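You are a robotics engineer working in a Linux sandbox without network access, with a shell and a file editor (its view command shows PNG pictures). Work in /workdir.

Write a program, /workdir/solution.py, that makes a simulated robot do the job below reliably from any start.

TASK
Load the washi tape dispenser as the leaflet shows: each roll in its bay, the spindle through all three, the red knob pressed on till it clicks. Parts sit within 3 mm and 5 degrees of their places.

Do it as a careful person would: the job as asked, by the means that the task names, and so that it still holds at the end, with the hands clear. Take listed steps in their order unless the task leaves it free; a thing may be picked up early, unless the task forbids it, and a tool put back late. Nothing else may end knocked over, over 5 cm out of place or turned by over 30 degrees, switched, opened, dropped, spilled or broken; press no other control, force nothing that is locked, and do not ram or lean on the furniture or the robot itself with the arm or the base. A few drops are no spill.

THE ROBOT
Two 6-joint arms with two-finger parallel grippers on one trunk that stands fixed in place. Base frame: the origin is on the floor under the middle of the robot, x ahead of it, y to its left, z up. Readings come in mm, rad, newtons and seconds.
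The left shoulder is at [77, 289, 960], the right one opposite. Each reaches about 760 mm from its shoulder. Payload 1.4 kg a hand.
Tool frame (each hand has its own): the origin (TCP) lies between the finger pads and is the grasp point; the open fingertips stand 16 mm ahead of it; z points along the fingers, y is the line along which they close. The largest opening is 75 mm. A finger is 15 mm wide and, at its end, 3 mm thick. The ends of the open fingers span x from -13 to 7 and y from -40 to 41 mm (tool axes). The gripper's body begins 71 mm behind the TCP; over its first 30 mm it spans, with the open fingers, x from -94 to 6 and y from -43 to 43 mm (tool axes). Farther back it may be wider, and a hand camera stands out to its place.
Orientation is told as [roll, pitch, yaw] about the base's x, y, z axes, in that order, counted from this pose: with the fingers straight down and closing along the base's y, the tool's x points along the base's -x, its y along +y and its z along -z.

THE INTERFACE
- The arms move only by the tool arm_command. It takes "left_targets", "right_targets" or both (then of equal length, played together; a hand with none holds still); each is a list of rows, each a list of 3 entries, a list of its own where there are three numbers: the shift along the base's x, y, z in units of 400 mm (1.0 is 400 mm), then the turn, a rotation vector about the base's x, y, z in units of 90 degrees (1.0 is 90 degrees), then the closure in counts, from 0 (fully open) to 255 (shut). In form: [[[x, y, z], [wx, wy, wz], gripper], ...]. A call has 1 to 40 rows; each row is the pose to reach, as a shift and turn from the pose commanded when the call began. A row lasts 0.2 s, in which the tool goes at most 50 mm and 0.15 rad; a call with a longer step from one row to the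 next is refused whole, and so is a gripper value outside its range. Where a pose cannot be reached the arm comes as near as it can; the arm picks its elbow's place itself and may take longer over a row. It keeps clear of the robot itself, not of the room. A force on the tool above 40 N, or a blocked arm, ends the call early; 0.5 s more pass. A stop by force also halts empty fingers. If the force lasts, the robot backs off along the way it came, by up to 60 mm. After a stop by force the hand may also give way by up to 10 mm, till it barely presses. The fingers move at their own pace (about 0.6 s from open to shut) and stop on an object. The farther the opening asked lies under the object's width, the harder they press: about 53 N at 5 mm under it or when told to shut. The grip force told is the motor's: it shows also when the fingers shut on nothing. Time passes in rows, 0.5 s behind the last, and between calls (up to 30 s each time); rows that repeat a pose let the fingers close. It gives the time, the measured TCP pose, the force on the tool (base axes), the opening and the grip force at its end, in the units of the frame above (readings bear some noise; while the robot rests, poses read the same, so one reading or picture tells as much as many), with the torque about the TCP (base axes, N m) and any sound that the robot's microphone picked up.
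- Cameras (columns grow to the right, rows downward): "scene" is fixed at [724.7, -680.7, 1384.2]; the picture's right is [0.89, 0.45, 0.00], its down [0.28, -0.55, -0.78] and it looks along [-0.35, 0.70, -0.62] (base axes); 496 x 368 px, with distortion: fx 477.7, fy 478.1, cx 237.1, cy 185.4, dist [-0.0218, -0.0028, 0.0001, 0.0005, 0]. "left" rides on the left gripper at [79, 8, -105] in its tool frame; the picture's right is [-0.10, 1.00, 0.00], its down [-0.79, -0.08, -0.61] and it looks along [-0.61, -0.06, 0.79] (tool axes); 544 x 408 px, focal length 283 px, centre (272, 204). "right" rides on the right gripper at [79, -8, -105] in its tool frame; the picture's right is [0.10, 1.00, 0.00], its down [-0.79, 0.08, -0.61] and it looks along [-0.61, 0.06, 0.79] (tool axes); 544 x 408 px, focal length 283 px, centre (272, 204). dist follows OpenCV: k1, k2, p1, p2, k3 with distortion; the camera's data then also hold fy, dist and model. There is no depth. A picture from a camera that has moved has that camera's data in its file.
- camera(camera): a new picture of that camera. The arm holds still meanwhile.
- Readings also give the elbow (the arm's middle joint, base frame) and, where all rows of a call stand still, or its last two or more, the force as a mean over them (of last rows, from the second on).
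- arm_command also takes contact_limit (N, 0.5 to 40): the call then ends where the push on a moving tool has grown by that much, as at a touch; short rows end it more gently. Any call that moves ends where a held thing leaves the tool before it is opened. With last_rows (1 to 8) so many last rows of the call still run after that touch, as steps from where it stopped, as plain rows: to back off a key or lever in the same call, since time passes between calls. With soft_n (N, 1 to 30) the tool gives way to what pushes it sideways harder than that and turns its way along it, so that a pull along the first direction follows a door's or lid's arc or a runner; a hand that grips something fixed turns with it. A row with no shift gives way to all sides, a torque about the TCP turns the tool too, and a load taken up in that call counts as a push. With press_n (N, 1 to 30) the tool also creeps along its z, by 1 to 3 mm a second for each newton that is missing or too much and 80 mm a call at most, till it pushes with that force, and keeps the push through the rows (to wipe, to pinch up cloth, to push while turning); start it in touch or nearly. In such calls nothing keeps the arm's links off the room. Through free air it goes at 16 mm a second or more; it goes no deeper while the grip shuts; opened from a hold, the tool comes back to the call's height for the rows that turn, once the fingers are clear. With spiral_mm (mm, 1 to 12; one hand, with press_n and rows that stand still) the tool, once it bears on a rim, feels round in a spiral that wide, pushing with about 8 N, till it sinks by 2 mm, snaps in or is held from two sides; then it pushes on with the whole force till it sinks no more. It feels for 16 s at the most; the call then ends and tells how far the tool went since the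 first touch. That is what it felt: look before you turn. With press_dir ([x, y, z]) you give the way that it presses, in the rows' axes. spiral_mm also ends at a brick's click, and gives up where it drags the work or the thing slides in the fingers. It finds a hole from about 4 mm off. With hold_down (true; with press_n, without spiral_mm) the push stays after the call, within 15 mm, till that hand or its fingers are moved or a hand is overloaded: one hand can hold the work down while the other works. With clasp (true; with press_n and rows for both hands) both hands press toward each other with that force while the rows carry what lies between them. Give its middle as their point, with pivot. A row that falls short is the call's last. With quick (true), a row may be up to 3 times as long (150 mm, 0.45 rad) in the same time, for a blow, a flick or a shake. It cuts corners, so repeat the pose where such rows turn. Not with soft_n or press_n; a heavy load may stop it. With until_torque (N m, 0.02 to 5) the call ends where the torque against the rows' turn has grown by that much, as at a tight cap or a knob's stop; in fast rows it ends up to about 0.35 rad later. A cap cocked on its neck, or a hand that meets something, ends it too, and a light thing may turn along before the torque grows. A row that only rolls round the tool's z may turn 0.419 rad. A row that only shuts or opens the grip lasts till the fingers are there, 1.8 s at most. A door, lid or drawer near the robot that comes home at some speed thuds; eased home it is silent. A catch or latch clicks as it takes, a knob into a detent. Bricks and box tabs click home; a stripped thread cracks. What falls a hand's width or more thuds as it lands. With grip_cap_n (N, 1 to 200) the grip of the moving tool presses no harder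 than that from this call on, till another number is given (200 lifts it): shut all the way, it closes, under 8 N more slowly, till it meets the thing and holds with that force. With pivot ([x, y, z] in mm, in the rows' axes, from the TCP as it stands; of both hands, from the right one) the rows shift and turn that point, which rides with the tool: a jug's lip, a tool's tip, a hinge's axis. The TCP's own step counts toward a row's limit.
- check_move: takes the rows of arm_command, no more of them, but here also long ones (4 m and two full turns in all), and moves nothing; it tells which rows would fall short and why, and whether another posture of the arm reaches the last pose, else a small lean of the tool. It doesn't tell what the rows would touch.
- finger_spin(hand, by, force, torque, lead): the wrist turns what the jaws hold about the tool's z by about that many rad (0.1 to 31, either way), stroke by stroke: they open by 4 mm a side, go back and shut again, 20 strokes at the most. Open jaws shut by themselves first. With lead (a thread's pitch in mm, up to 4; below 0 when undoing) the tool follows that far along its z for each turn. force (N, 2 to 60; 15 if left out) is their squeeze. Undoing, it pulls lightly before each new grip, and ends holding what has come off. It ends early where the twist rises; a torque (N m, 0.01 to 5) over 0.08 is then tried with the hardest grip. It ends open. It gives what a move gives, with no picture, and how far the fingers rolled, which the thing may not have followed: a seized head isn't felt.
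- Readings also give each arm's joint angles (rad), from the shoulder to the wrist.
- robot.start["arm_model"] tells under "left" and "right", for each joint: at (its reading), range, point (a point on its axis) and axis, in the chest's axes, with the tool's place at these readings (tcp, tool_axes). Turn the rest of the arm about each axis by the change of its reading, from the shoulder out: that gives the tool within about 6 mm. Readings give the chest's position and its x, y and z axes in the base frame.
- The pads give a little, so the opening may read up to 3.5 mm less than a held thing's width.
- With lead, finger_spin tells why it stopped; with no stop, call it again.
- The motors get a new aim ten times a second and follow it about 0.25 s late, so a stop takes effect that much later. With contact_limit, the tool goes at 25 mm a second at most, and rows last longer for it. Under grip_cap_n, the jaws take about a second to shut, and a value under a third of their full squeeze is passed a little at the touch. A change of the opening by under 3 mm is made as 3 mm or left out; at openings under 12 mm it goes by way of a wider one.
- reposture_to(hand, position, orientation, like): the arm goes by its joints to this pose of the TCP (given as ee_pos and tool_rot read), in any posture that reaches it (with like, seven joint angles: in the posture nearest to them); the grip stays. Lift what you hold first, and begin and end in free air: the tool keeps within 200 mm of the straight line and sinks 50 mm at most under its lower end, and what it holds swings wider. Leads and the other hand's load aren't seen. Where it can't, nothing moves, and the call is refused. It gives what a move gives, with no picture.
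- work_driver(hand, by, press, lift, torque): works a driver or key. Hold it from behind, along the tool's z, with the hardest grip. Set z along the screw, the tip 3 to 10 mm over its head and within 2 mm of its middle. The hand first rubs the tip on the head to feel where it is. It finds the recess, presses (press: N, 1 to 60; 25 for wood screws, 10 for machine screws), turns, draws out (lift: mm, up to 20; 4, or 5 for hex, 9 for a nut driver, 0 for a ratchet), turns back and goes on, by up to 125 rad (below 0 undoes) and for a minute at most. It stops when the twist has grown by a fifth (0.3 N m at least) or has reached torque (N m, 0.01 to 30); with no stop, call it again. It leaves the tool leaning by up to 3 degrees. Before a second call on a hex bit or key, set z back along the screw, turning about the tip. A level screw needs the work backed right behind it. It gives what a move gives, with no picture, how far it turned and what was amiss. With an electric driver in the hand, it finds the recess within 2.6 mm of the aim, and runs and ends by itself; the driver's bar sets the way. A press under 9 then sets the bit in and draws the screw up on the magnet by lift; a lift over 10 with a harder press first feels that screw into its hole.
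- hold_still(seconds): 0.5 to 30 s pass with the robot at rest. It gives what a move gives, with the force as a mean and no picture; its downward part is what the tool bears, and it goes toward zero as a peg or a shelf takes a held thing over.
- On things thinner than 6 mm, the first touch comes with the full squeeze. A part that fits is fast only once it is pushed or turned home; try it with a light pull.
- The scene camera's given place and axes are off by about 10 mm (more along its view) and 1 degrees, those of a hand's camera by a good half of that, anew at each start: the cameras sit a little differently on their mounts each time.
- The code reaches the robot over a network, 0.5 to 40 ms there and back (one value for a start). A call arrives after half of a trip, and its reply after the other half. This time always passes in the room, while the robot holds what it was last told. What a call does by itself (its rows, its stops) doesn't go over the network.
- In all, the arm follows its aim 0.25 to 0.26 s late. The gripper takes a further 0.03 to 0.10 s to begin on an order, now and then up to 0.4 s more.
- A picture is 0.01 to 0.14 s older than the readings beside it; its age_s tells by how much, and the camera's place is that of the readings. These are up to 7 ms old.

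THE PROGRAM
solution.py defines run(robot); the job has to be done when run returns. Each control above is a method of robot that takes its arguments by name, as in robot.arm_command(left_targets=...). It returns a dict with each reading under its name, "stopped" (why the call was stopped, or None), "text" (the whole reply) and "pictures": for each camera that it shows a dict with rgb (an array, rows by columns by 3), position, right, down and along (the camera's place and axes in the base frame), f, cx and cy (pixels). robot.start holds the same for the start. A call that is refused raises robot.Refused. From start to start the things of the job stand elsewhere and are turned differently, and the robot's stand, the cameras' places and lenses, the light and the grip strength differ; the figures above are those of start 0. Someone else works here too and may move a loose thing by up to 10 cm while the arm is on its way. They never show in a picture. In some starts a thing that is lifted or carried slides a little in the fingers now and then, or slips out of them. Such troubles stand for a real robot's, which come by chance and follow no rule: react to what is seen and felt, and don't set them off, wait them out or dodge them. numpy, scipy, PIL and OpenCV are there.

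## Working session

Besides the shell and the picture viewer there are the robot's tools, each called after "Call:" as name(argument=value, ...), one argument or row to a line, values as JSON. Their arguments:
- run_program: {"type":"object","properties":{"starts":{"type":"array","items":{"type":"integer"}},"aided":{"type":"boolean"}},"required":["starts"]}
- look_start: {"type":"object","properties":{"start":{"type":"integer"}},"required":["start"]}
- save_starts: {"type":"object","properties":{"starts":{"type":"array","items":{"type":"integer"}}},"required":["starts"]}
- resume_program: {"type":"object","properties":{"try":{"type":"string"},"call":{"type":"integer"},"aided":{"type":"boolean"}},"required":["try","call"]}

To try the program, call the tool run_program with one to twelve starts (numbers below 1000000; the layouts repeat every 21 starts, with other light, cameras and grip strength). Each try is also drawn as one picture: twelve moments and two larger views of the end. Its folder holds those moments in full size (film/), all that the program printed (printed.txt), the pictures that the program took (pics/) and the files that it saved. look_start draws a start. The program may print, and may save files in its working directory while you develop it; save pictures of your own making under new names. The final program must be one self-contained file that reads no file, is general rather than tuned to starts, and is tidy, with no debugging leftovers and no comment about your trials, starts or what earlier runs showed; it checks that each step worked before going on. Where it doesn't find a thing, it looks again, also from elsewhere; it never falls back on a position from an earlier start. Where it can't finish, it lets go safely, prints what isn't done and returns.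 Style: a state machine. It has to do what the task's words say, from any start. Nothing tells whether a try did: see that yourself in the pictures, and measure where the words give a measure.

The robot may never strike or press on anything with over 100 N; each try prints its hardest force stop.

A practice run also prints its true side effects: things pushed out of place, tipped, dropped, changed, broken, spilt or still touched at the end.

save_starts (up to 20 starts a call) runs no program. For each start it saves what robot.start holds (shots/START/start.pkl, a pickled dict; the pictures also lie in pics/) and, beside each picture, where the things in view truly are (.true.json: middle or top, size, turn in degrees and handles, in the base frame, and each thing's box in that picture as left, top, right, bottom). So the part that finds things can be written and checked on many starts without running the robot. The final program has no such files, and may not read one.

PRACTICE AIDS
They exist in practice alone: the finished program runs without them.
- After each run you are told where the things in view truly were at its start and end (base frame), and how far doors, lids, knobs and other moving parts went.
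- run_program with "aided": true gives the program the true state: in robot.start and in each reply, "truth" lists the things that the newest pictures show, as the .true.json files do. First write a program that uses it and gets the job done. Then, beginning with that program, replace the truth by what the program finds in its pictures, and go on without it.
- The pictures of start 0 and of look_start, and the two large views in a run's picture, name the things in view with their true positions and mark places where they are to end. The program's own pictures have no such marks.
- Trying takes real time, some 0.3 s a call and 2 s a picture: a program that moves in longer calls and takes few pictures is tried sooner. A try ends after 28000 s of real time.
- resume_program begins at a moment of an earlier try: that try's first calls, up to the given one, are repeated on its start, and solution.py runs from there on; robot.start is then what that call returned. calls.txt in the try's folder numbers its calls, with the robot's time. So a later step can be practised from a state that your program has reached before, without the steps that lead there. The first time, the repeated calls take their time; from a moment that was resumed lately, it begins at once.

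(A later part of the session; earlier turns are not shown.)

```bash
cd /workdir && cat src/c_solid.py src/d_view.py
```

```text
# ---------------------------------------------------------------- shapes

class Solid:
    """Convex pieces, with points along their edges to match against pictures."""

    def __init__(self):
        self.corners, self.planes = [], []
        self.edges = np.zeros((0, 14))      # point, tangent, normals of both faces, sharpness, weight
        self.faces = np.zeros((0, 6))       # point, normal

    def add(self, corners, weight=1.0, step=2.5):
        corners = np.asarray(corners, float)
        hull = ConvexHull(corners)
        self.corners.append(corners)
        self.planes.append(np.unique(hull.equations.round(4), axis=0))
        normals, rows = hull.equations[:, :3], []
        for (i, k), j in np.ndenumerate(hull.neighbors):
            bend = normals[i] @ normals[j]
            if weight and j > i and bend < 0.99999:
                a, b = corners[np.delete(hull.simplices[i], k)]
                length = np.linalg.norm(b - a)
                n = int(length / step) + 1
                rows += [[*(a + (b - a) * (t + 0.5) / n), *(b - a) / length, *normals[i], *normals[j],
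                          bend < 0.6, weight * length / n] for t in range(n)]
        self.edges = np.vstack([self.edges, *rows])
        triangles, dice = corners[hull.simplices], np.random.default_rng(0)
        areas = np.linalg.norm(np.cross(triangles[:, 1] - triangles[:, 0], triangles[:, 2] - triangles[:, 0]), axis=1)
        picks = dice.choice(len(areas), int(weight * min(hull.area / 25, 250)), p=areas / areas.sum())
        points = (dice.dirichlet([1, 1, 1], len(picks))[..., None] * triangles[picks]).sum(1)
        self.faces = np.vstack([self.faces, np.c_[points, normals[picks]]])
        return self

    def block(self, x, y, z, weight=1.0):
        return self.add([(a, b, c) for a in x for b in y for c in z], weight)

    def prism(self, x, outline, weight=1.0):
        return self.add([(a, b, c) for a in x for b, c in outline], weight)

    def lathe(self, profile, weight=1.0):
        return self.add([(x, *p) for x, r in profile for p in circle(r, 32)], weight)

    def ring(self, x, facing, radius, centre=(0, 0), weight=1.0):
        """A circle drawn on a face that looks along x."""
        n = int(2.5 * radius)
        rows = [[x, *(centre + radius * p), 0, -p[1], p[0], facing, 0, 0, facing, 0, 0, 1, weight * 2.5]
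                for p in circle(1, n)]
        self.edges = np.vstack([self.edges, rows])
        return self

    def hides(self, eye, points, margin=-0.15):
        """Which points lie in or behind the solid, seen from the eye."""
        hidden = np.zeros(len(points), bool)
        for planes in self.planes:
            rate = (points - eye) @ planes[:, :3].T + 1e-9
            t = (margin - planes[:, :3] @ eye - planes[:, 3]) / rate
            hidden |= np.where(rate > 0, t, 1).min(1).clip(max=1) > np.where(rate < 0, t, 0).max(1).clip(min=0)
        return hidden

    def distance(self, points):
        """Distance of the points from the solid, never too high; negative inside."""
        corners = np.vstack(self.corners)
        out = np.maximum(corners.min(0) - points, points - corners.max(0)).max(-1)
        near = out < 70
        out[near] = np.min([(points[near] @ p[:, :3].T + p[:, 3]).max(1) for p in self.planes], 0)
        return out

    def skin(self, eye):
        """Points on the faces that the eye sees."""
        points = self.faces[((eye - self.faces[:, :3]) * self.faces[:, 3:]).sum(1) > 0, :3]
        return points[~self.hides(eye, points)]

    def visible(self, eye):
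        e = self.edges
        one, two = (((eye - e[:, :3]) * e[:, k:k + 3]).sum(1) > 0 for k in (6, 9))
        e = e[(one != two) | (one & (e[:, 12] > 0))]
        return e[~self.hides(eye, e[:, :3])]


# The stand's frame lies on the table under its middle; x runs along the spindle from the knob's
# side to the head's side, and the cutter is at -y. A part's x is its axis; the knob's points to its mouth.
AXIS = np.array([9.0, 43.0])
INNER, OUTER = 38.5, 50.5                   # faces of the uprights
ROLL_RADIUS = 24.0
ROLLS = {"teal": (21.0, -27.0), "pink": (16.0, -2.5), "yellow": (26.0, 24.5)}   # width, middle of the bay
KNOB_RADIUS, KNOB_LENGTH = 14.0, 18.0
HEAD_RADIUS, HEAD_LENGTH, SHAFT_RADIUS, SHAFT_LENGTH, PIN_RADIUS, PIN_LENGTH = 14.0, 16.0, 7.0, 103.5, 4.5, 10.5
REST_HEIGHT = 24.0


def stand_solid():
    s = Solid().block((-66, 66), (-48.9, 48.9), (6.1, 14)).block((-50.4, 50.4), (-45.8, -36.4), (31.3, 34.1))
    arch = AXIS + np.vstack([[(y, z) for y in (-27.8, 27.8) for z in (-29, -26)], circle(21, 18, 0.24, np.pi - 0.24)])
    for k in (-1, 1):
        s.prism((k * INNER, k * OUTER), arch).block((k * 39, k * 49), (-45, -37), (14, 31.3))
        s.ring(k * INNER, -k, 9.3, AXIS, 0.5).ring(k * OUTER, k, 9.3, AXIS, 0.5)
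        s.prism((-INNER - 1, INNER + 1), AXIS + [(0, -31), (k * 25, -31), (k * 25, -14.5), (k * 21, -14.5)], 0.5)
    for x in (-13.5, 8.5):
        s.add([(x + dx, AXIS[0] + dy, z) for dy in (-23.2, 23.2)
               for dx, z in ((-2, 13), (2, 13), (-2, 28), (2, 28), (0, 32))], 0.5)
    return s


def roll_solid(width, cores=(16.8, 15.0)):
    s = Solid().lathe([(-width / 2, ROLL_RADIUS), (width / 2, ROLL_RADIUS)])
    for k in (-1, 1):
        for radius in cores:
            s.ring(k * width / 2, k, radius, weight=0.7)
    return s


def knob_solid(c=1.6, d=0.8):
    r, x = KNOB_RADIUS, KNOB_LENGTH / 2
    return Solid().lathe([(-x, r - c), (c - x, r), (x - d, r), (x, r - d)]).ring(x, 1, 5.5)


def spindle_solid():
    """Its origin is the middle of the head, and x points to the pin."""
    x, r = HEAD_LENGTH / 2, HEAD_RADIUS
    end = x + SHAFT_LENGTH
    s = Solid().lathe([(-x, r - 1.5), (1.5 - x, r), (x - 1.5, r), (x, r - 1.5)])
    s.lathe([(x - 1, SHAFT_RADIUS), (end - 2.2, SHAFT_RADIUS), (end, SHAFT_RADIUS - 2.2)])
    return s.lathe([(end - 1, PIN_RADIUS), (end + PIN_LENGTH - 1, PIN_RADIUS), (end + PIN_LENGTH, PIN_RADIUS - 1)])


# A finger in the tool frame, from the tip up: front corner (x, z), back corner (x, z), thickness.
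FINGER = [((7, 16), (-6, 15), 2.5), ((7, -12), (-28, -11), 7), ((7, -28), (-40, -27), 13.5),
          ((7, -53), (-52, -43), 25), ((7, -62), (-52, -62), 25)]


def hand_solid(width):
    s, half = Solid(), width / 2
    for k in (-1, 1):
        for piece in (FINGER[:2], FINGER[1:3], FINGER[2:]):
            s.add([(x, k * (half + y), z) for *ends, thick in piece for x, z in ends for y in (0, thick)], 0)
    s.block((-95, 7), (-half - 35, half + 35), (-72, -61), 0).block((-94, 7), (-43, 43), (-101, -71), 0)
    return s.block((-76, -12), (-32, 32), (-200, -101), 0)


# The outline of the right hand's open fingers as its camera sees it: x, y from the pad, z.
FINGER_OUTLINES = [
    (1, [(-41.3, 23.9, -61.9), (7, 24.2, -61.7), (6.1, 25.1, -53.2), (6.4, 19.9, -41.6), (7.1, 13.4, -28.3),
         (7.2, 6.5, -12.1), (8.3, 1.1, 13.2), (4.8, 0.1, 16.9), (-6.3, -0.3, 14.8), (-28.4, 0.2, -11.4),
         (-52.3, 1, -42.9)]),
    (-1, [(4.1, 34.6, -73.2), (3.4, 34.9, -63), (6.9, 31.8, -63.3), (6.9, 13.7, -63.3)]),
    (-1, [(-40.8, -1, -34.7), (-27.3, -0.8, -11.7), (-4.8, -0.1, 15.3), (7.2, 0, 13.8), (6.5, -3, 15.5),
          (6.4, -7.6, -10.7), (7, -13, -24.9), (6.1, -24, -49.2), (4.6, -25.1, -67), (-52.8, -34.8, -60.8)]),
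    (0, [(-0.8, 19.9, -69.8), (-0.6, -3.1, -69.8)])]


def finger_outline(side, width):
    """Points on the outline of the fingers, and its direction there."""
    points, tangents = [], []
    for moves, corners in FINGER_OUTLINES:
        corners = (np.array(corners) + [0, moves * width / 2, 0]) * [1, -side, 1]
        for a, b in zip(corners[:-1], corners[1:]):
            n = int(np.linalg.norm(b - a) / 2.5) + 1
            points += [a + (b - a) * (t + 0.5) / n for t in range(n)]
            tangents += [-side * unit(b - a)] * n
    return np.array(points), np.array(tangents)


# ---------------------------------------------------------------- pictures

def picture_pose(picture):
    U, _, V = np.linalg.svd(np.array([picture["right"], picture["down"], picture["along"]]).T)
    return pose(U @ V, picture["position"])


# Ranges of hue, saturation and brightness, with the table taken as white.
COLOURS = {"stand": [(8, 34), (0.22, 1), (0, 0.65)], "teal": [(150, 195), (0.15, 1), (0.1, 9)],
           "pink": [(-35, 5), (0.13, 0.42), (0.35, 9)], "yellow": [(39, 68), (0.36, 1), (0.3, 9)],
           "spindle": [(26, 44), (0.2, 0.52), (0.55, 9)], "knob": [(-8, 14), (0.42, 1), (0.2, 9)],
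           "table": [(-99, 399), (-1, 0.13), (0.35, 9)]}
CELL = 4.0
GRID = np.moveaxis(np.mgrid[140:860:CELL, -520:520:CELL], 0, -1)    # the ground within reach


class View:
    """One picture of a hand's camera. Poses handed to it are in the camera's frame."""

    def __init__(self, picture, arm, arms=()):
        self.arm, self.width = arm, arm.width
        self.q = arm.motor_joints(picture_pose(picture) @ inv(arm.given_mount))
        self.postures = [(a, self.q if a is arm else a.q, a.width) for a in arms]
        self.f = np.array([picture["f"], picture.get("fy", picture["f"])])
        self.centre = np.array([picture["cx"], picture["cy"]]) - 0.5
        self.image = cv2.GaussianBlur(np.asarray(picture["rgb"], np.float32), (0, 0), 0.6)
        self.size = np.array(self.image.shape[1::-1])
        self.cache = {}

    def camera(self, error=None):
        return self.arm.tool(self.q, error) @ self.arm.mount

    def project(self, points):
        return points[..., :2] / np.maximum(points[..., 2:], 1) * self.f + self.centre

    def inside(self, uv, margin=3):
        return ((uv > margin) & (uv < self.size - 1 - margin)).all(-1)

    def sample(self, image, uv):
        return cv2.remap(image, np.asarray(uv, np.float32), None, cv2.INTER_LINEAR, borderMode=cv2.BORDER_REPLICATE)

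    def normals(self, points, tangents):
        """Pixels of edge points, the edges' normals there and the pixels to a millimetre along them."""
        uv = self.project(points)
        t = self.project(points + tangents) - uv
        scale = np.linalg.norm(t, axis=-1) + 1e-9
        return uv, t[..., ::-1] * [-1, 1] / scale[..., None], scale

    def sees(self, points, others):
        seen = (points[:, 2] > 25) & self.inside(self.project(points))
        for other, place, margin in others:
            back = inv(place)
            seen[seen] = ~other.hides(back[:3, 3], apply(back, points[seen]), margin)
        return seen

    def outline(self, solid, M, others):
        """The solid's edge points that are in sight, with pixels, normals and length in pixels."""
        edges = solid.visible(inv(M)[:3, 3])
        points = apply(M, edges[:, :3])
        seen = self.sees(points, others)
        edges = edges[seen]
        uv, normals, scale = self.normals(points[seen], edges[:, 3:6] @ M[:3, :3].T)
        return edges[:, :3], uv, normals, edges[:, 13] * scale

    def silhouette(self, solid, M):
        mask = np.zeros(self.image.shape[:2], np.uint8)
        for corners in solid.corners:
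            points = apply(M, corners)
            if points[:, 2].max() > 20:
                uv = self.project(np.c_[points[:, :2], points[:, 2].clip(min=5)]).clip(-2e4, 2e4)
                cv2.fillConvexPoly(mask, cv2.convexHull((uv * 8).astype(np.int32)), 1, shift=3)
        return mask

    def colour(self, name):
        """How much each pixel has the colour of this thing."""
        if "hsv" not in self.cache:
            soft = cv2.GaussianBlur(self.image, (0, 0), 0.7)
            glare = ((soft[..., :1] - 235) / 15).clip(0, 1)
            hsv = cv2.cvtColor(np.float32(soft / self.arm.white), cv2.COLOR_RGB2HSV)
            hsv[..., 0] = (hsv[..., 0] + 60) % 360 - 60
            self.cache["hsv"] = hsv, glare
        if name not in self.cache:
            (hsv, glare), (low, high) = self.cache["hsv"], np.float32(COLOURS[name]).T
            if name != "table":             # glare pales a colour and turns it toward yellow
                low, high = low * (1 - glare * np.float32([0, 0.4, 0])), high + glare * np.float32([25, 0, 0])
            depth = np.minimum(hsv - low, high - hsv) / np.float32([5, 0.06, 0.12])
            self.cache[name] = (depth.min(2) + 0.5).clip(0, 1)
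        return self.cache[name]

    def unclear(self):
        """How much each pixel is too bright or too dark to tell its colour."""
        hsv, glare = self.cache["hsv"]
        return np.maximum(glare[..., 0], (3 - 10 * hsv[..., 2]).clip(0, 1))

    def clear_of(self, others):
        mask = sum(self.silhouette(solid, M) for solid, M, _ in others)
        return np.float32(cv2.dilate(mask, np.ones((5, 5))) == 0)

    def at(self, image, points):
        """The image's values where these points of the room are seen, and zero outside it."""
        uv = self.project(apply(inv(self.camera()), points))
        return cv2.remap(image, np.float32(uv), None, cv2.INTER_LINEAR)

    def from_above(self, image, height):
        return self.at(image, np.dstack([GRID, np.full(GRID.shape[:2], height)]))

    def steps(self, uv, normals, reach, rising=False):
        """Places and strengths of the steps of colour along each normal."""
        offsets = np.arange(-reach - 1, reach + 1.1, 0.5)
        grid = uv[:, None] + offsets[:, None] * normals[:, None]
        along = normals[:, None, ::-1] * [1, -1]
        colours = sum(self.sample(self.image, grid + k * along) for k in (-1.2, 0, 1.2)) / 3
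        change = colours[:, 2:] - colours[:, :-2]
        size = change.mean(2).clip(min=0) * 1.7 if rising else np.linalg.norm(change, axis=2)
        a, b, c = size[:, :-2], size[:, 1:-1], size[:, 2:]
        peak = (b > a) & (b >= c)
        k = b / (3 + 0.05 * colours[:, 2:-2].mean(2))
        places = offsets[2:-2] + peak * 0.25 * (a - c) / np.minimum(a - 2 * b + c, -1e-6)
        return places, peak * k * k / (1 + k * k) * (0.5 + k.clip(max=6) / 12)

    def pull(self, M, points, uv, normals, length, steps, blur):
        """Least squares terms that draw the points of a thing at M to the steps, and how well they agree."""
        places, strength = steps
        seen = apply(M, points)
        miss = places - ((self.project(seen) - uv) * normals).sum(1)[:, None]
        near = strength * np.exp(-0.5 * (miss / blur) ** 2)
        total = near.sum(1)
        weight = total / (total + 0.25) * length / 5 / (blur ** 2 + 0.1)
        n = normals * self.f
        g = np.c_[n, -(n * seen[:, :2]).sum(1) / seen[:, 2]] / seen[:, 2:] @ M[:3, :3]
        J = np.c_[g, np.cross(points, g)]
        return (J.T @ (J * weight[:, None]), J.T @ (weight * (near * miss).sum(1) / (total + 1e-9)),
                near.max(1) @ length / length.sum())

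    def fit(self, solid, M, expected, spread, others, blurs):
        """Fit a solid's edges to the picture from pose M on; `spread` is the covariance of `expected`."""
        prior = np.linalg.inv(spread)
        for blur in blurs:
            points, uv, normals, length = self.outline(solid, M, others)
            if length.sum() < 20:
                return None
            steps = self.steps(uv, normals, int(2.5 * blur + 1.5))
            for _ in range(4):
                H, g, _ = self.pull(M, points, uv, normals, length, steps, blur)
                M = M @ twist(np.linalg.solve(H + prior, g + prior @ untwist(inv(M) @ expected)))
        return (M, *self.pull(M, points, uv, normals, length, steps, 0.8))

    def patch(self, thing, M, others):
        """Pixels of points on the thing's faces that are in sight."""
        points = apply(M, thing.solid.skin(inv(M)[:3, 3]))
        return self.project(points[self.sees(points, others)])

    def slide(self, thing, M, others, reach):
        """Slide a thing across the picture to where its edges and its colour meet the picture's best."""
        if "directions" not in self.cache:
            soft = cv2.GaussianBlur(self.image, (0, 0), 1.0)
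            gx, gy = (cv2.Sobel(soft, -1, k, 1 - k) / (16 + 0.24 * soft.mean(2, keepdims=True)) for k in (1, 0))
            maps = [((gx * float(c) + gy * float(s)) ** 2).sum(2) for c, s in circle(1, 16)[:8]]
            maps = [cv2.GaussianBlur(m / (1 + m), (0, 0), 1.3) for m in maps]
            self.cache["directions"] = [np.pad(m - 0.7 * o, 60) for m, o in zip(maps, maps[4:] + maps[:4])]
        _, uv, normals, length = self.outline(thing.solid, M, others)
        patch, reach = self.patch(thing, M, others), int(min(reach, 60))
        if length.sum() < 20 or len(patch) < 5:
            return 0, M

        def window(image, pixel):
            x, y = np.round(pixel).astype(int) + 60
            return image[y - reach:y + reach + 1, x - reach:x + reach + 1]
        ways = np.round(np.arctan2(normals[:, 1], normals[:, 0]) * 8 / np.pi).astype(int) % 8
        some, colour = range(0, len(uv), len(uv) // 200 + 1), np.pad(self.colour(thing.name), 60)
        total = sum(length[i] * window(self.cache["directions"][ways[i]], uv[i]) for i in some) / (length[some].sum() + 20)
        total *= 0.1 + np.mean([window(colour, p) for p in patch[::len(patch) // 60 + 1]], 0)
        best = np.array(np.unravel_index(total.argmax(), total.shape))[::-1] - reach
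        a, b = (unit([*(uv.mean(0) + d - self.centre) / self.f, 1]) for d in (0, best))
        return total.max(), pose(rot(np.cross(a, b))) @ M


def locate_camera(arm, views):
    """Find where the camera sits on the hand from the outline of the open fingers."""
    view, given = views[0], inv(arm.given_mount)
    points, tangents = finger_outline(arm.side, view.width)
    light = cv2.GaussianBlur(np.mean([np.log(v.image.mean(2) + 10) for v in views], 0), (0, 0), 2.5)
    grid = np.mgrid[-20:21:2, -20:21:2, -20:21:2].reshape(3, -1).T
    uv, normals, _ = view.normals(apply(given, points) + grid[:, None], tangents @ given[:3, :3].T)
    rise = (view.sample(light, uv + 4 * normals) - view.sample(light, uv - 4 * normals)).clip(-0.6, 0.6)
    M = shift(*grid[(rise * view.inside(uv)).mean(1).argmax()]) @ given
    prior = np.diag([0, 0, 0, 1, 1, 1]) * 10 / (0.6 * DEG) ** 2
    for blur in (4, 3, 2, 1.5, 1, 0.7, 0.7):
        uv, normals, scale = view.normals(apply(M, points), tangents @ M[:3, :3].T)
        terms = [v.pull(M, points, uv, normals, 2.5 * scale * view.inside(uv) / len(views),
                        v.steps(uv, normals, int(3 * blur + 1), rising=True), blur) for v in views]
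        H, g, agreement = (sum(t) for t in zip(*terms))
        M = M @ twist(np.linalg.solve(H + prior, g + prior @ untwist(inv(M) @ given)))
    arm.mount = inv(M)
    return agreement / len(views)
```

```bash
cd /workdir && cat src/e_world.py src/f_scene.py
```

```text
# ---------------------------------------------------------------- what is where

FLAT = pose(about(1, np.pi / 2))            # a part lying with its x downward


class Thing:
    def __init__(self, name, solid, slot):
        self.name, self.solid, self.slot = name, solid, slot
        self.parent = None                  # the table, an arm or the stand
        self.origin = None                  # pose in the parent's frame; None while it is not found
        self.handled = False


class Estimate:
    """Kalman filter over the errors of both arms, the table's height and the poses of the things."""

    ARM_SPREAD = np.r_[np.array([0.7, 0.7, 0.7, 2.5, 2, 3]) * DEG, 15, 8, 8, [0.6 * DEG] * 3]
    TIP_SPREAD = np.array([3.5, 8, 3.0])                    # of the fingertips' place as the arms stand at first
    PLAY = np.r_[[1.1] * 3, [0.4 * DEG] * 3]                # the part of an arm's error that changes as it moves
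    TABLE = 36

    def __init__(self, arms):
        self.arms = list(arms)
        solids = {"stand": stand_solid(), **{name: roll_solid(ROLLS[name][0]) for name in ROLLS},
                  "spindle": spindle_solid(), "knob": knob_solid()}
        self.things = {n: Thing(n, s, np.arange(6) + 37 + 6 * i) for i, (n, s) in enumerate(solids.items())}
        self.stand = self.things["stand"]
        self.x = np.zeros(37 + 6 * len(solids))
        self.x[self.TABLE] = 740
        self.P = np.diag(np.r_[np.tile(np.r_[self.ARM_SPREAD, self.PLAY], 2), 15, np.ones(6 * len(solids))] ** 2)
        self.slots = {arm: np.arange(18) + 18 * i for i, arm in enumerate(self.arms)}
        self.last_q = {arm: arm.q for arm in self.arms}
        for arm, k in self.slots.items():
            J = np.array([(arm.tool(error=e) - arm.tool())[:3, 3] / 1e-6 for e in 1e-6 * np.eye(18)]).T
            P = self.P[np.ix_(k, k)]
            self.P[np.ix_(k, k)] = np.linalg.inv(np.linalg.inv(P) + J.T @ np.diag(self.TIP_SPREAD ** -2) @ J)

    @property
    def table(self):
        return self.x[self.TABLE]

    def save(self):
        return self.x.copy(), self.P.copy(), dict(self.last_q), [(t.parent, t.origin) for t in self.things.values()]

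    def restore(self, state):
        self.x, self.P, self.last_q = state[0].copy(), state[1].copy(), dict(state[2])
        for thing, place in zip(self.things.values(), state[3]):
            thing.parent, thing.origin = place
        for arm in self.arms:
            arm.error = self.x[self.slots[arm]]

    def frame(self, parent, x):
        if parent is None:
            return shift(0, 0, x[self.TABLE])
        return parent.tool(error=x[self.slots[parent]]) if isinstance(parent, Arm) else self.pose(parent, x)

    def pose(self, thing, x=None):
        x = self.x if x is None else x
        return self.frame(thing.parent, x) @ thing.origin @ twist(x[thing.slot])

    def put(self, thing, M, shifts, turns, parent=None):
        """Set a thing's pose anew, with its uncertainty along and about the parent's axes."""
        thing.parent, thing.origin = parent, inv(self.frame(parent, self.x)) @ M
        self.x[thing.slot] = self.P[thing.slot] = self.P[:, thing.slot] = 0
        self.loosen(thing, shifts, turns)

    def lay(self, thing, M, shift_by, turn_by):
        self.put(thing, M, (shift_by, shift_by, 0.15), (0.1 * DEG, 0.1 * DEG, turn_by))

    def doubt(self, thing, shifts, turns):
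        R = np.kron(np.eye(2), thing.origin[:3, :3])
        return R.T @ np.diag(np.r_[shifts, turns] ** 2.0) @ R

    def loosen(self, thing, shifts, turns):
        self.P[np.ix_(thing.slot, thing.slot)] += self.doubt(thing, shifts, turns)

    def loosen_arm(self, arm):
        k = self.slots[arm]
        self.P[k, k] += np.r_[0.1 * self.ARM_SPREAD, 1.5 * self.PLAY] ** 2

    def age(self, arm, q):
        """Forget as much of the arm's play as it has moved."""
        keep = np.exp(-np.abs(q - self.last_q[arm]).max() / 0.6 - 0.01)
        k = self.slots[arm][12:]
        self.x[k] *= keep
        self.P[k] *= keep
        self.P[:, k] *= keep
        self.P[k, k] += (1 - keep ** 2) * self.PLAY ** 2
        self.last_q[arm], arm.error = q, self.x[self.slots[arm]]

    def expect(self, view, thing):
        """The thing's pose in the camera's frame and its derivative by the state."""
        def relative(x):
            return inv(view.camera(x[self.slots[view.arm]])) @ self.pose(thing, x)
        used, link = [self.TABLE, *self.slots[view.arm]], thing
        while isinstance(link, Thing):
            used, link = used + [*link.slot], link.parent
        M, J = relative(self.x), np.zeros((6, len(self.x)))
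        for i in {*used, *self.slots.get(link, [])}:
            D = inv(M) @ relative(self.x + 1e-6 * (np.arange(len(self.x)) == i))
            J[:, i] = np.array([*D[:3, 3], D[2, 1], D[0, 2], D[1, 0]]) / 1e-6
        return M, J

    def innovation(self, thing, expected, J, fit):
        """Gain terms of a fit, and how surprising it is."""
        M, H, g = fit[:3]
        ray = np.r_[inv(M)[:3, 3] * 0.005, 0, 0, 0]
        spin = 0.2 * DEG if thing is self.stand else 3.0
        floor = np.diag(np.r_[[np.linalg.norm(ray) / 5] * 3, spin, 0.2 * DEG, 0.2 * DEG] ** 2) + np.outer(ray, ray)
        residual = g + H @ untwist(inv(expected) @ M)
        soften = np.linalg.inv(np.eye(6) + H @ (J @ self.P @ J.T + floor))
        miss = np.linalg.solve(H + 1e-3 * np.diag([1, 1, 1, 300, 300, 300]), residual)
        return soften @ H, soften @ residual, miss @ soften @ H @ miss

    def update(self, thing, expected, J, fit):
        H, g, _ = self.innovation(thing, expected, J, fit)
        K = self.P @ J.T
        self.x += K @ g
        self.P -= K @ H @ K.T
        self.P = (self.P + self.P.T) / 2
        for other in self.things.values():
            if other.origin is not None:
                other.origin = other.origin @ twist(self.x[other.slot])
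                self.x[other.slot] = 0
        for arm in self.arms:
            arm.error = self.x[self.slots[arm]]


def resting_poses(name):
    """The ways in which a thing can lie on the table, at the origin."""
    def turned(count, M, full=2):
        return list(pose(about(2, np.arange(count) * full * np.pi / count)) @ M)
    if name == "stand":
        return [turned(24, np.eye(4))]
    if name == "spindle":
        middle = shift(-SHAFT_LENGTH / 2, 0, 0)
        lean = pose(about(1, (HEAD_RADIUS - SHAFT_RADIUS) / SHAFT_LENGTH))
        return [turned(36, shift(0, 0, REST_HEIGHT) @ middle), turned(24, middle @ shift(0, 0, HEAD_RADIUS) @ lean)]
    if name == "knob":
        up = shift(0, 0, KNOB_LENGTH / 2)
        return [[up @ FLAT], [up @ inv(FLAT)], turned(12, shift(0, 0, KNOB_RADIUS))]
    return [[shift(0, 0, ROLLS[name][0] / 2) @ FLAT], turned(6, shift(0, 0, ROLL_RADIUS), 1)]


def distance_from(cells):
    return CELL * cv2.distanceTransform(np.uint8(~cells), cv2.DIST_L2, 5).clip(max=250)


def look_up(cells, points):
    i, j = (((points[..., k] - GRID[0, 0, k]) / CELL + 0.5).astype(int).clip(0, cells.shape[k] - 1) for k in (0, 1))
    return cells[i, j]


class Scene(Estimate):
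    """Finds and follows the things in pictures, and maps the leaflet and the free table."""

    SIZES = {"stand": (120, 120), "spindle": (125, 15), "knob": (30, 30), **dict.fromkeys(ROLLS, (50, 50))}
    LEAN = np.tan(20 * DEG)                 # of the leaflet
    SEEN, SURE = 0.25, 0.42                 # least score of a fit that is expected, and of one that isn't

    def __init__(self, arms):
        super().__init__(arms)
        self.leaflet = None                 # direction away from the robot, and the distance of its foot
        self.inland = np.full(GRID.shape[:2], 999.0)        # distance from the edge of the table
        self.open = np.full(GRID.shape[:2], 999.0)          # distance from things that aren't the job's
        self.hands = {}

    def known(self):
        return [t for t in self.things.values()
                if t.origin is not None and (t.parent is not self.stand or self.stand.origin is not None)]

    def covers(self, view, thing=None):
        """Everything else that may hide a thing in this view."""
        back, out = inv(view.camera()), []
        for arm, q, width in view.postures:
            if round(width) not in self.hands:
                self.hands[round(width)] = hand_solid(round(width))
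            margin = 0.3 if thing and thing.parent is arm else 1.2 if arm is view.arm else 2.5
            out.append((self.hands[round(width)], back @ arm.tool(q), margin))
        return out + [(t.solid, back @ self.pose(t), 0.0) for t in self.known() if t is not thing]

    def set_white(self, views):
        """The table is the least warm of the bright surfaces below the cameras."""
        for arm in self.arms:
            pixels = []
            for v in (v for v in views if v.arm is arm):
                clear = v.from_above(v.clear_of(self.covers(v)), self.table) > 0.99
                near = (np.abs(GRID - [480, 0]) < [180, 250]).all(-1)
                pixels.append(v.from_above(v.image, self.table)[clear & near])
            pixels = np.vstack(pixels)
            pixels = pixels[(pixels.mean(1) > np.percentile(pixels.mean(1), 30)) & (pixels.max(1) < 250)]
            order = np.argsort(pixels[:, 2] / pixels[:, 0])
            arm.white = np.median(pixels[order[int(0.75 * len(order)):int(0.95 * len(order))]], 0)

    def match(self, view, thing, start, expected, spread, others, blurs=(2.5, 1.7, 1.1, 0.8, 0.8)):
        """Fit from this start; the score counts edges, colour and nearness to what is expected."""
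        fit = view.fit(thing.solid, start, expected, spread + np.diag([1e-2] * 3 + [1e-6] * 3), others, blurs)
        if fit is None:
            return 0, None
        patch = view.patch(thing, fit[0], others)
        colours = np.maximum(view.colour(thing.name), 0.5 * view.unclear())
        colour = view.sample(colours, patch[None]).mean() if len(patch) > 4 else 0
        mask = view.silhouette(thing.solid, fit[0])
        around = cv2.dilate(mask, np.ones((11, 11))) > cv2.dilate(mask, np.ones((3, 3)))
        outside = view.colour(thing.name)[around].mean()
        return fit[3] - 0.4 * max(0, 0.65 - colour + outside), fit

    def track(self, view, thing, least=0.3):
        """Refine a thing's pose from a view and tell the score, or None if it should be out of sight."""
        self.age(view.arm, view.q)
        others = self.covers(view, thing)
        expected = inv(view.camera()) @ self.pose(thing)
        length = view.outline(thing.solid, expected, others)[3].sum()
        whole = thing.solid.visible(inv(expected)[:3, 3])[:, 13].sum() * view.f[0] / np.linalg.norm(expected[:3, 3])
        if length < max(40, 0 if thing.name == "spindle" and thing.parent else 0.75 * least * whole):
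            return None
        expected, J = self.expect(view, thing)
        nudge = self.nudge(thing)
        spread = J @ self.P @ J.T + self.doubt(thing, *nudge)
        reach = 2.5 * np.sqrt(np.trace(spread[:3, :3]) / 2) * view.f[0] / np.linalg.norm(expected[:3, 3])
        starts = expected, view.slide(thing, expected, others, min(reach, 40))[1]
        score, fit = max((self.match(view, thing, M, expected, spread, others) for M in starts), key=lambda m: m[0])
        if score < self.SURE + 0.1 and thing.parent is None:
            wide = self.cast_about(view, thing, expected, 9 * spread, others)
            if wide[0] > max(self.SURE, score + 0.1):
                score, fit = wide
        if score < self.SEEN:
            return score
        before = self.P.copy()
        for _ in range(6 if score > self.SURE else 2):
            if self.innovation(thing, expected, J, fit)[2] < 20:
                self.update(thing, expected, J, fit)
                return score
            #D say('    loosen',thing.name,view.arm.hand,untwist(inv(expected)@fit[0])*[1,1,1,57,57,57])
            self.loosen(thing, *nudge)
            self.loosen_arm(view.arm)
        self.P = before
        return 0

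    def cast_about(self, view, thing, expected, spread, others):
        """The best fit a little way off what is expected, also nearer or farther."""
        far = np.linalg.norm(expected[:3, 3])
        slid = [view.slide(thing, pose(p=expected[:3, 3] * d / far) @ expected, others, 16 * view.f[0] / far)
                for d in (-16, -8, 0, 8, 16)]
        return max((self.match(view, thing, M, expected, spread, others, (4, 3, 2, 1.3, 0.8, 0.8))
                    for _, M in sorted(slid, key=lambda s: -s[0])[:2]), key=lambda m: m[0])

    def nudge(self, thing):
        """How far a thing may have slid unnoticed, along and about its parent's axes."""
        if thing.parent is None:
            return (3, 3, 0.1), (0.1 * DEG, 0.1 * DEG, 3 * DEG)
        if thing.parent is self.stand:
            return (1.5, 0.7, 0.7), (0, 1.5 * DEG, 1.5 * DEG)
        return (1.5, 0.2, 1.5), (0.5 * DEG, 3 * DEG, 0.5 * DEG)

    def before_leaflet(self, points):
        away, foot = self.leaflet
        return (foot + self.LEAN * (points[..., 2] - self.table) - points[..., :2] @ away) / np.hypot(1, self.LEAN)

    def candidates(self, view, thing):
        """Spots on the table where a patch of the thing's colour and size is seen."""
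        clear = view.clear_of(self.covers(view, thing))
        patch, table = (view.from_above(view.colour(n) * clear, self.table + 20) for n in (thing.name, "table"))
        length, width = np.array(self.SIZES[thing.name]) / CELL
        size, n = (length + width) / 2, int(length)
        cells, response = np.moveaxis(np.mgrid[-n:n + 1, -n:n + 1], 0, -1), 0
        for c, s in circle(1, 24)[:1 if length == width else 12]:
            u, v = cells @ [c, s] / length, cells @ [-s, c] / width
            core = (u * u + v * v < 0.3) if length == width else (np.abs(u) < 0.5) & (np.abs(v) < 0.5)
            rim = (cv2.dilate(np.uint8(core), np.ones((9, 9))) > 0) & ~core
            response = np.maximum(response, cv2.filter2D(patch, -1, core / core.sum() - 1.3 * rim / rim.sum()))
        response = response * (cv2.GaussianBlur(table, (0, 0), 0.3 * size + 3) / 0.25).clip(max=1) * (self.inland > -10)
        peaks = (response == cv2.dilate(response, np.ones((int(size),) * 2))) & (response > 0.08)
        return [(r, view, spot) for r, spot in zip(response[peaks], GRID[peaks])]

    def guesses(self, thing, view, spot):
        """Fits of the thing, in each way that it can lie, at a spot of one view."""
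        self.age(view.arm, view.q)
        others, back = self.covers(view, thing), inv(view.camera())
        reach = (0.2 * self.SIZES[thing.name][0] + 8) * view.f[0] / np.linalg.norm(apply(back, [[*spot, self.table]]))
        for poses in resting_poses(thing.name):
            slid = [(*view.slide(thing, back @ G, others, reach), G) for G in shift(*spot, self.table) @ poses]
            for _, start, guess in sorted(slid, key=lambda s: -s[0])[:1 + len(poses) // 8]:
                self.lay(thing, guess, 20, 12 * DEG)
                expected, J = self.expect(view, thing)
                score, fit = self.match(view, thing, start, expected, J @ self.P @ J.T, others, (4, 3, 2, 1.3, 0.8, 0.8))
                if score > self.SURE:
                    seen, k = view.camera() @ fit[0], int(abs(guess[2, 0]) > 0.5)
                    yaw = np.arctan2(*seen[1::-1, k]) - np.arctan2(*guess[1::-1, k])
                    yield score, pose(about(2, yaw) @ guess[:3, :3], [*seen[:2, 3], guess[2, 3]]), view, fit

    def find(self, thing, views, tries=5):
        """Search these views for a thing that may lie anywhere on the table."""
        spots = sorted((c for v in views for c in self.candidates(v, thing)), key=lambda c: -c[0])
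        guesses = sorted((g for _, view, spot in spots[:tries] for g in self.guesses(thing, view, spot)),
                         key=lambda g: -g[0])
        thing.origin = None
        before, judged = self.save(), []
        for score, M, view, fit in guesses:
            if len(judged) > 4 or score < guesses[0][0] - 0.2:
                break
            if not any(np.abs((M - N)[:3, [0, 3]] / [0.2, 8]).max() < 1 for _, N, _ in judged):
                self.lay(thing, M, 20, 12 * DEG)
                self.age(view.arm, view.q)
                self.update(thing, *self.expect(view, thing), fit)
                scores = [score] + [s for v in views if v is not view for s in [self.track(v, thing, 0.6)] if s is not None]
                judged.append(((np.sum(scores) + 0.2) / (len(scores) + 0.5), M, self.save()))
                self.restore(before)
        score, _, state = max(judged, key=lambda j: j[0], default=(0, 0, 0))
        #D say('find',thing.name,*['%.2f %s %s;'%(s,M[:3,3].round(),M[:3,0].round(1)) for s,M,_ in judged])
        if score > (0.57 if thing.name == "knob" else 0.45):
            self.restore(state)
        return thing.origin is not None

    def judge(self, thing, views):
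        """Follow a thing through the views and tell how well they bear out its pose."""
        scores = [s for view in views for s in [self.track(view, thing, 0.45)] if s is not None]
        #D say('judge',thing.name,np.array(scores)*10)
        return (np.sum(scores) + 0.1) / (len(scores) + 0.5)

    def find_in_stand(self, part, places, views):
        """Try these poses in the stand's frame for a part."""
        part.origin = None
        before, judged = self.save(), []
        for M in places:
            self.put(part, self.pose(self.stand) @ M, (2, 1, 1), (0, 1.5 * DEG, 1.5 * DEG), self.stand)
            judged.append((self.judge(part, views), self.save()))
            self.restore(before)
        score, state = max(judged, key=lambda j: j[0])
        if score > 0.35:
            self.restore(state)
        return part.origin is not None

    def find_again(self, thing, views):
        """Search for a thing on the table; if it isn't found, it stays where it was thought to be."""
        before, thing.origin = self.save(), None
        if not self.find(thing, views):
            self.restore(before)

    def find_leaflet(self, views):
        """The leaning plane behind the stand on which the print agrees between the two cameras."""
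        prints = []
        for v in views:
            clear, light = v.clear_of(self.covers(v)), np.log(v.image.mean(2) + 20)
            fine, coarse = (cv2.GaussianBlur(light * clear, (0, 0), s) / (cv2.GaussianBlur(clear, (0, 0), s) + 1e-3)
                            for s in (2, 9))
            prints.append((fine - coarse).clip(-0.25, 0.25) * clear)
        middle = self.pose(self.stand)[:2, 3]
        along, height = np.mgrid[-260:261:10, 20:280:10].reshape(2, -1)

        def best(angles, distances):
            scores = []
            for a in angles:
                away = distances[:, None] + height * self.LEAN
                flat = np.stack(np.broadcast_arrays(away, along, self.table + height), -1)
                points = apply(pose(about(2, a), [*middle, 0]), flat)
                left, right = (sum(v.at(p, points) for v, p in zip(views, prints) if v.arm is arm) for arm in self.arms)
                scores.append((left * right).sum(1))
            i, j = np.unravel_index(np.argmax(scores), np.shape(scores))
            return angles[i], distances[j]
        angle, distance = best(np.arange(-80, 81, 4) * DEG, np.arange(30, 340, 8))
        angle, distance = best(angle + np.arange(-4, 5) * DEG, distance + np.arange(-10, 11, 2))
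        away = np.array([np.cos(angle), np.sin(angle)])
        self.leaflet = away, middle @ away + distance

    def map_table(self, views):
        """The table is the plain grey area round the stand; what else stands on it is clutter."""
        grey = seen = 0
        for v in views:
            clear = v.clear_of(self.covers(v))
            soft = cv2.GaussianBlur(np.log(v.image.mean(2) + 20), (0, 0), 1)
            plain = np.hypot(cv2.Sobel(soft, -1, 1, 0), cv2.Sobel(soft, -1, 0, 1)) < 0.4
            grey = grey + v.from_above(v.colour("table") * plain * clear, self.table)
            seen = seen + v.from_above(clear, self.table)
        before = GRID @ self.leaflet[0] < self.leaflet[1]
        free = cv2.morphologyEx(np.uint8((grey > 0.45 * seen + 0.2) & before), cv2.MORPH_OPEN, np.ones((3, 3)))
        count, labels = cv2.connectedComponents(free)
        near = np.linalg.norm(GRID - self.pose(self.stand)[:2, 3], axis=2) < 250
        sizes = np.bincount(labels[near & (free > 0)], minlength=count)
        cells = cv2.findNonZero(np.uint8(sizes[labels] > 0.15 * sizes.max()))
        top = cv2.fillConvexPoly(np.zeros_like(free), cv2.convexHull(cells), 1)
        self.inland = distance_from(top == 0) - distance_from(top > 0)
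        ground = np.dstack([GRID, np.full(GRID.shape[:2], self.table + 20)])
        ours = np.min([t.solid.distance(apply(inv(self.pose(t)), ground)) for t in self.known()], 0) < 32
        clutter = (self.inland > 12) & (grey < 0.4 * seen) & (seen > 0.5) & ~ours
        self.open = distance_from(cv2.morphologyEx(np.uint8(clutter), cv2.MORPH_OPEN, np.ones((3, 3))) > 0)
```

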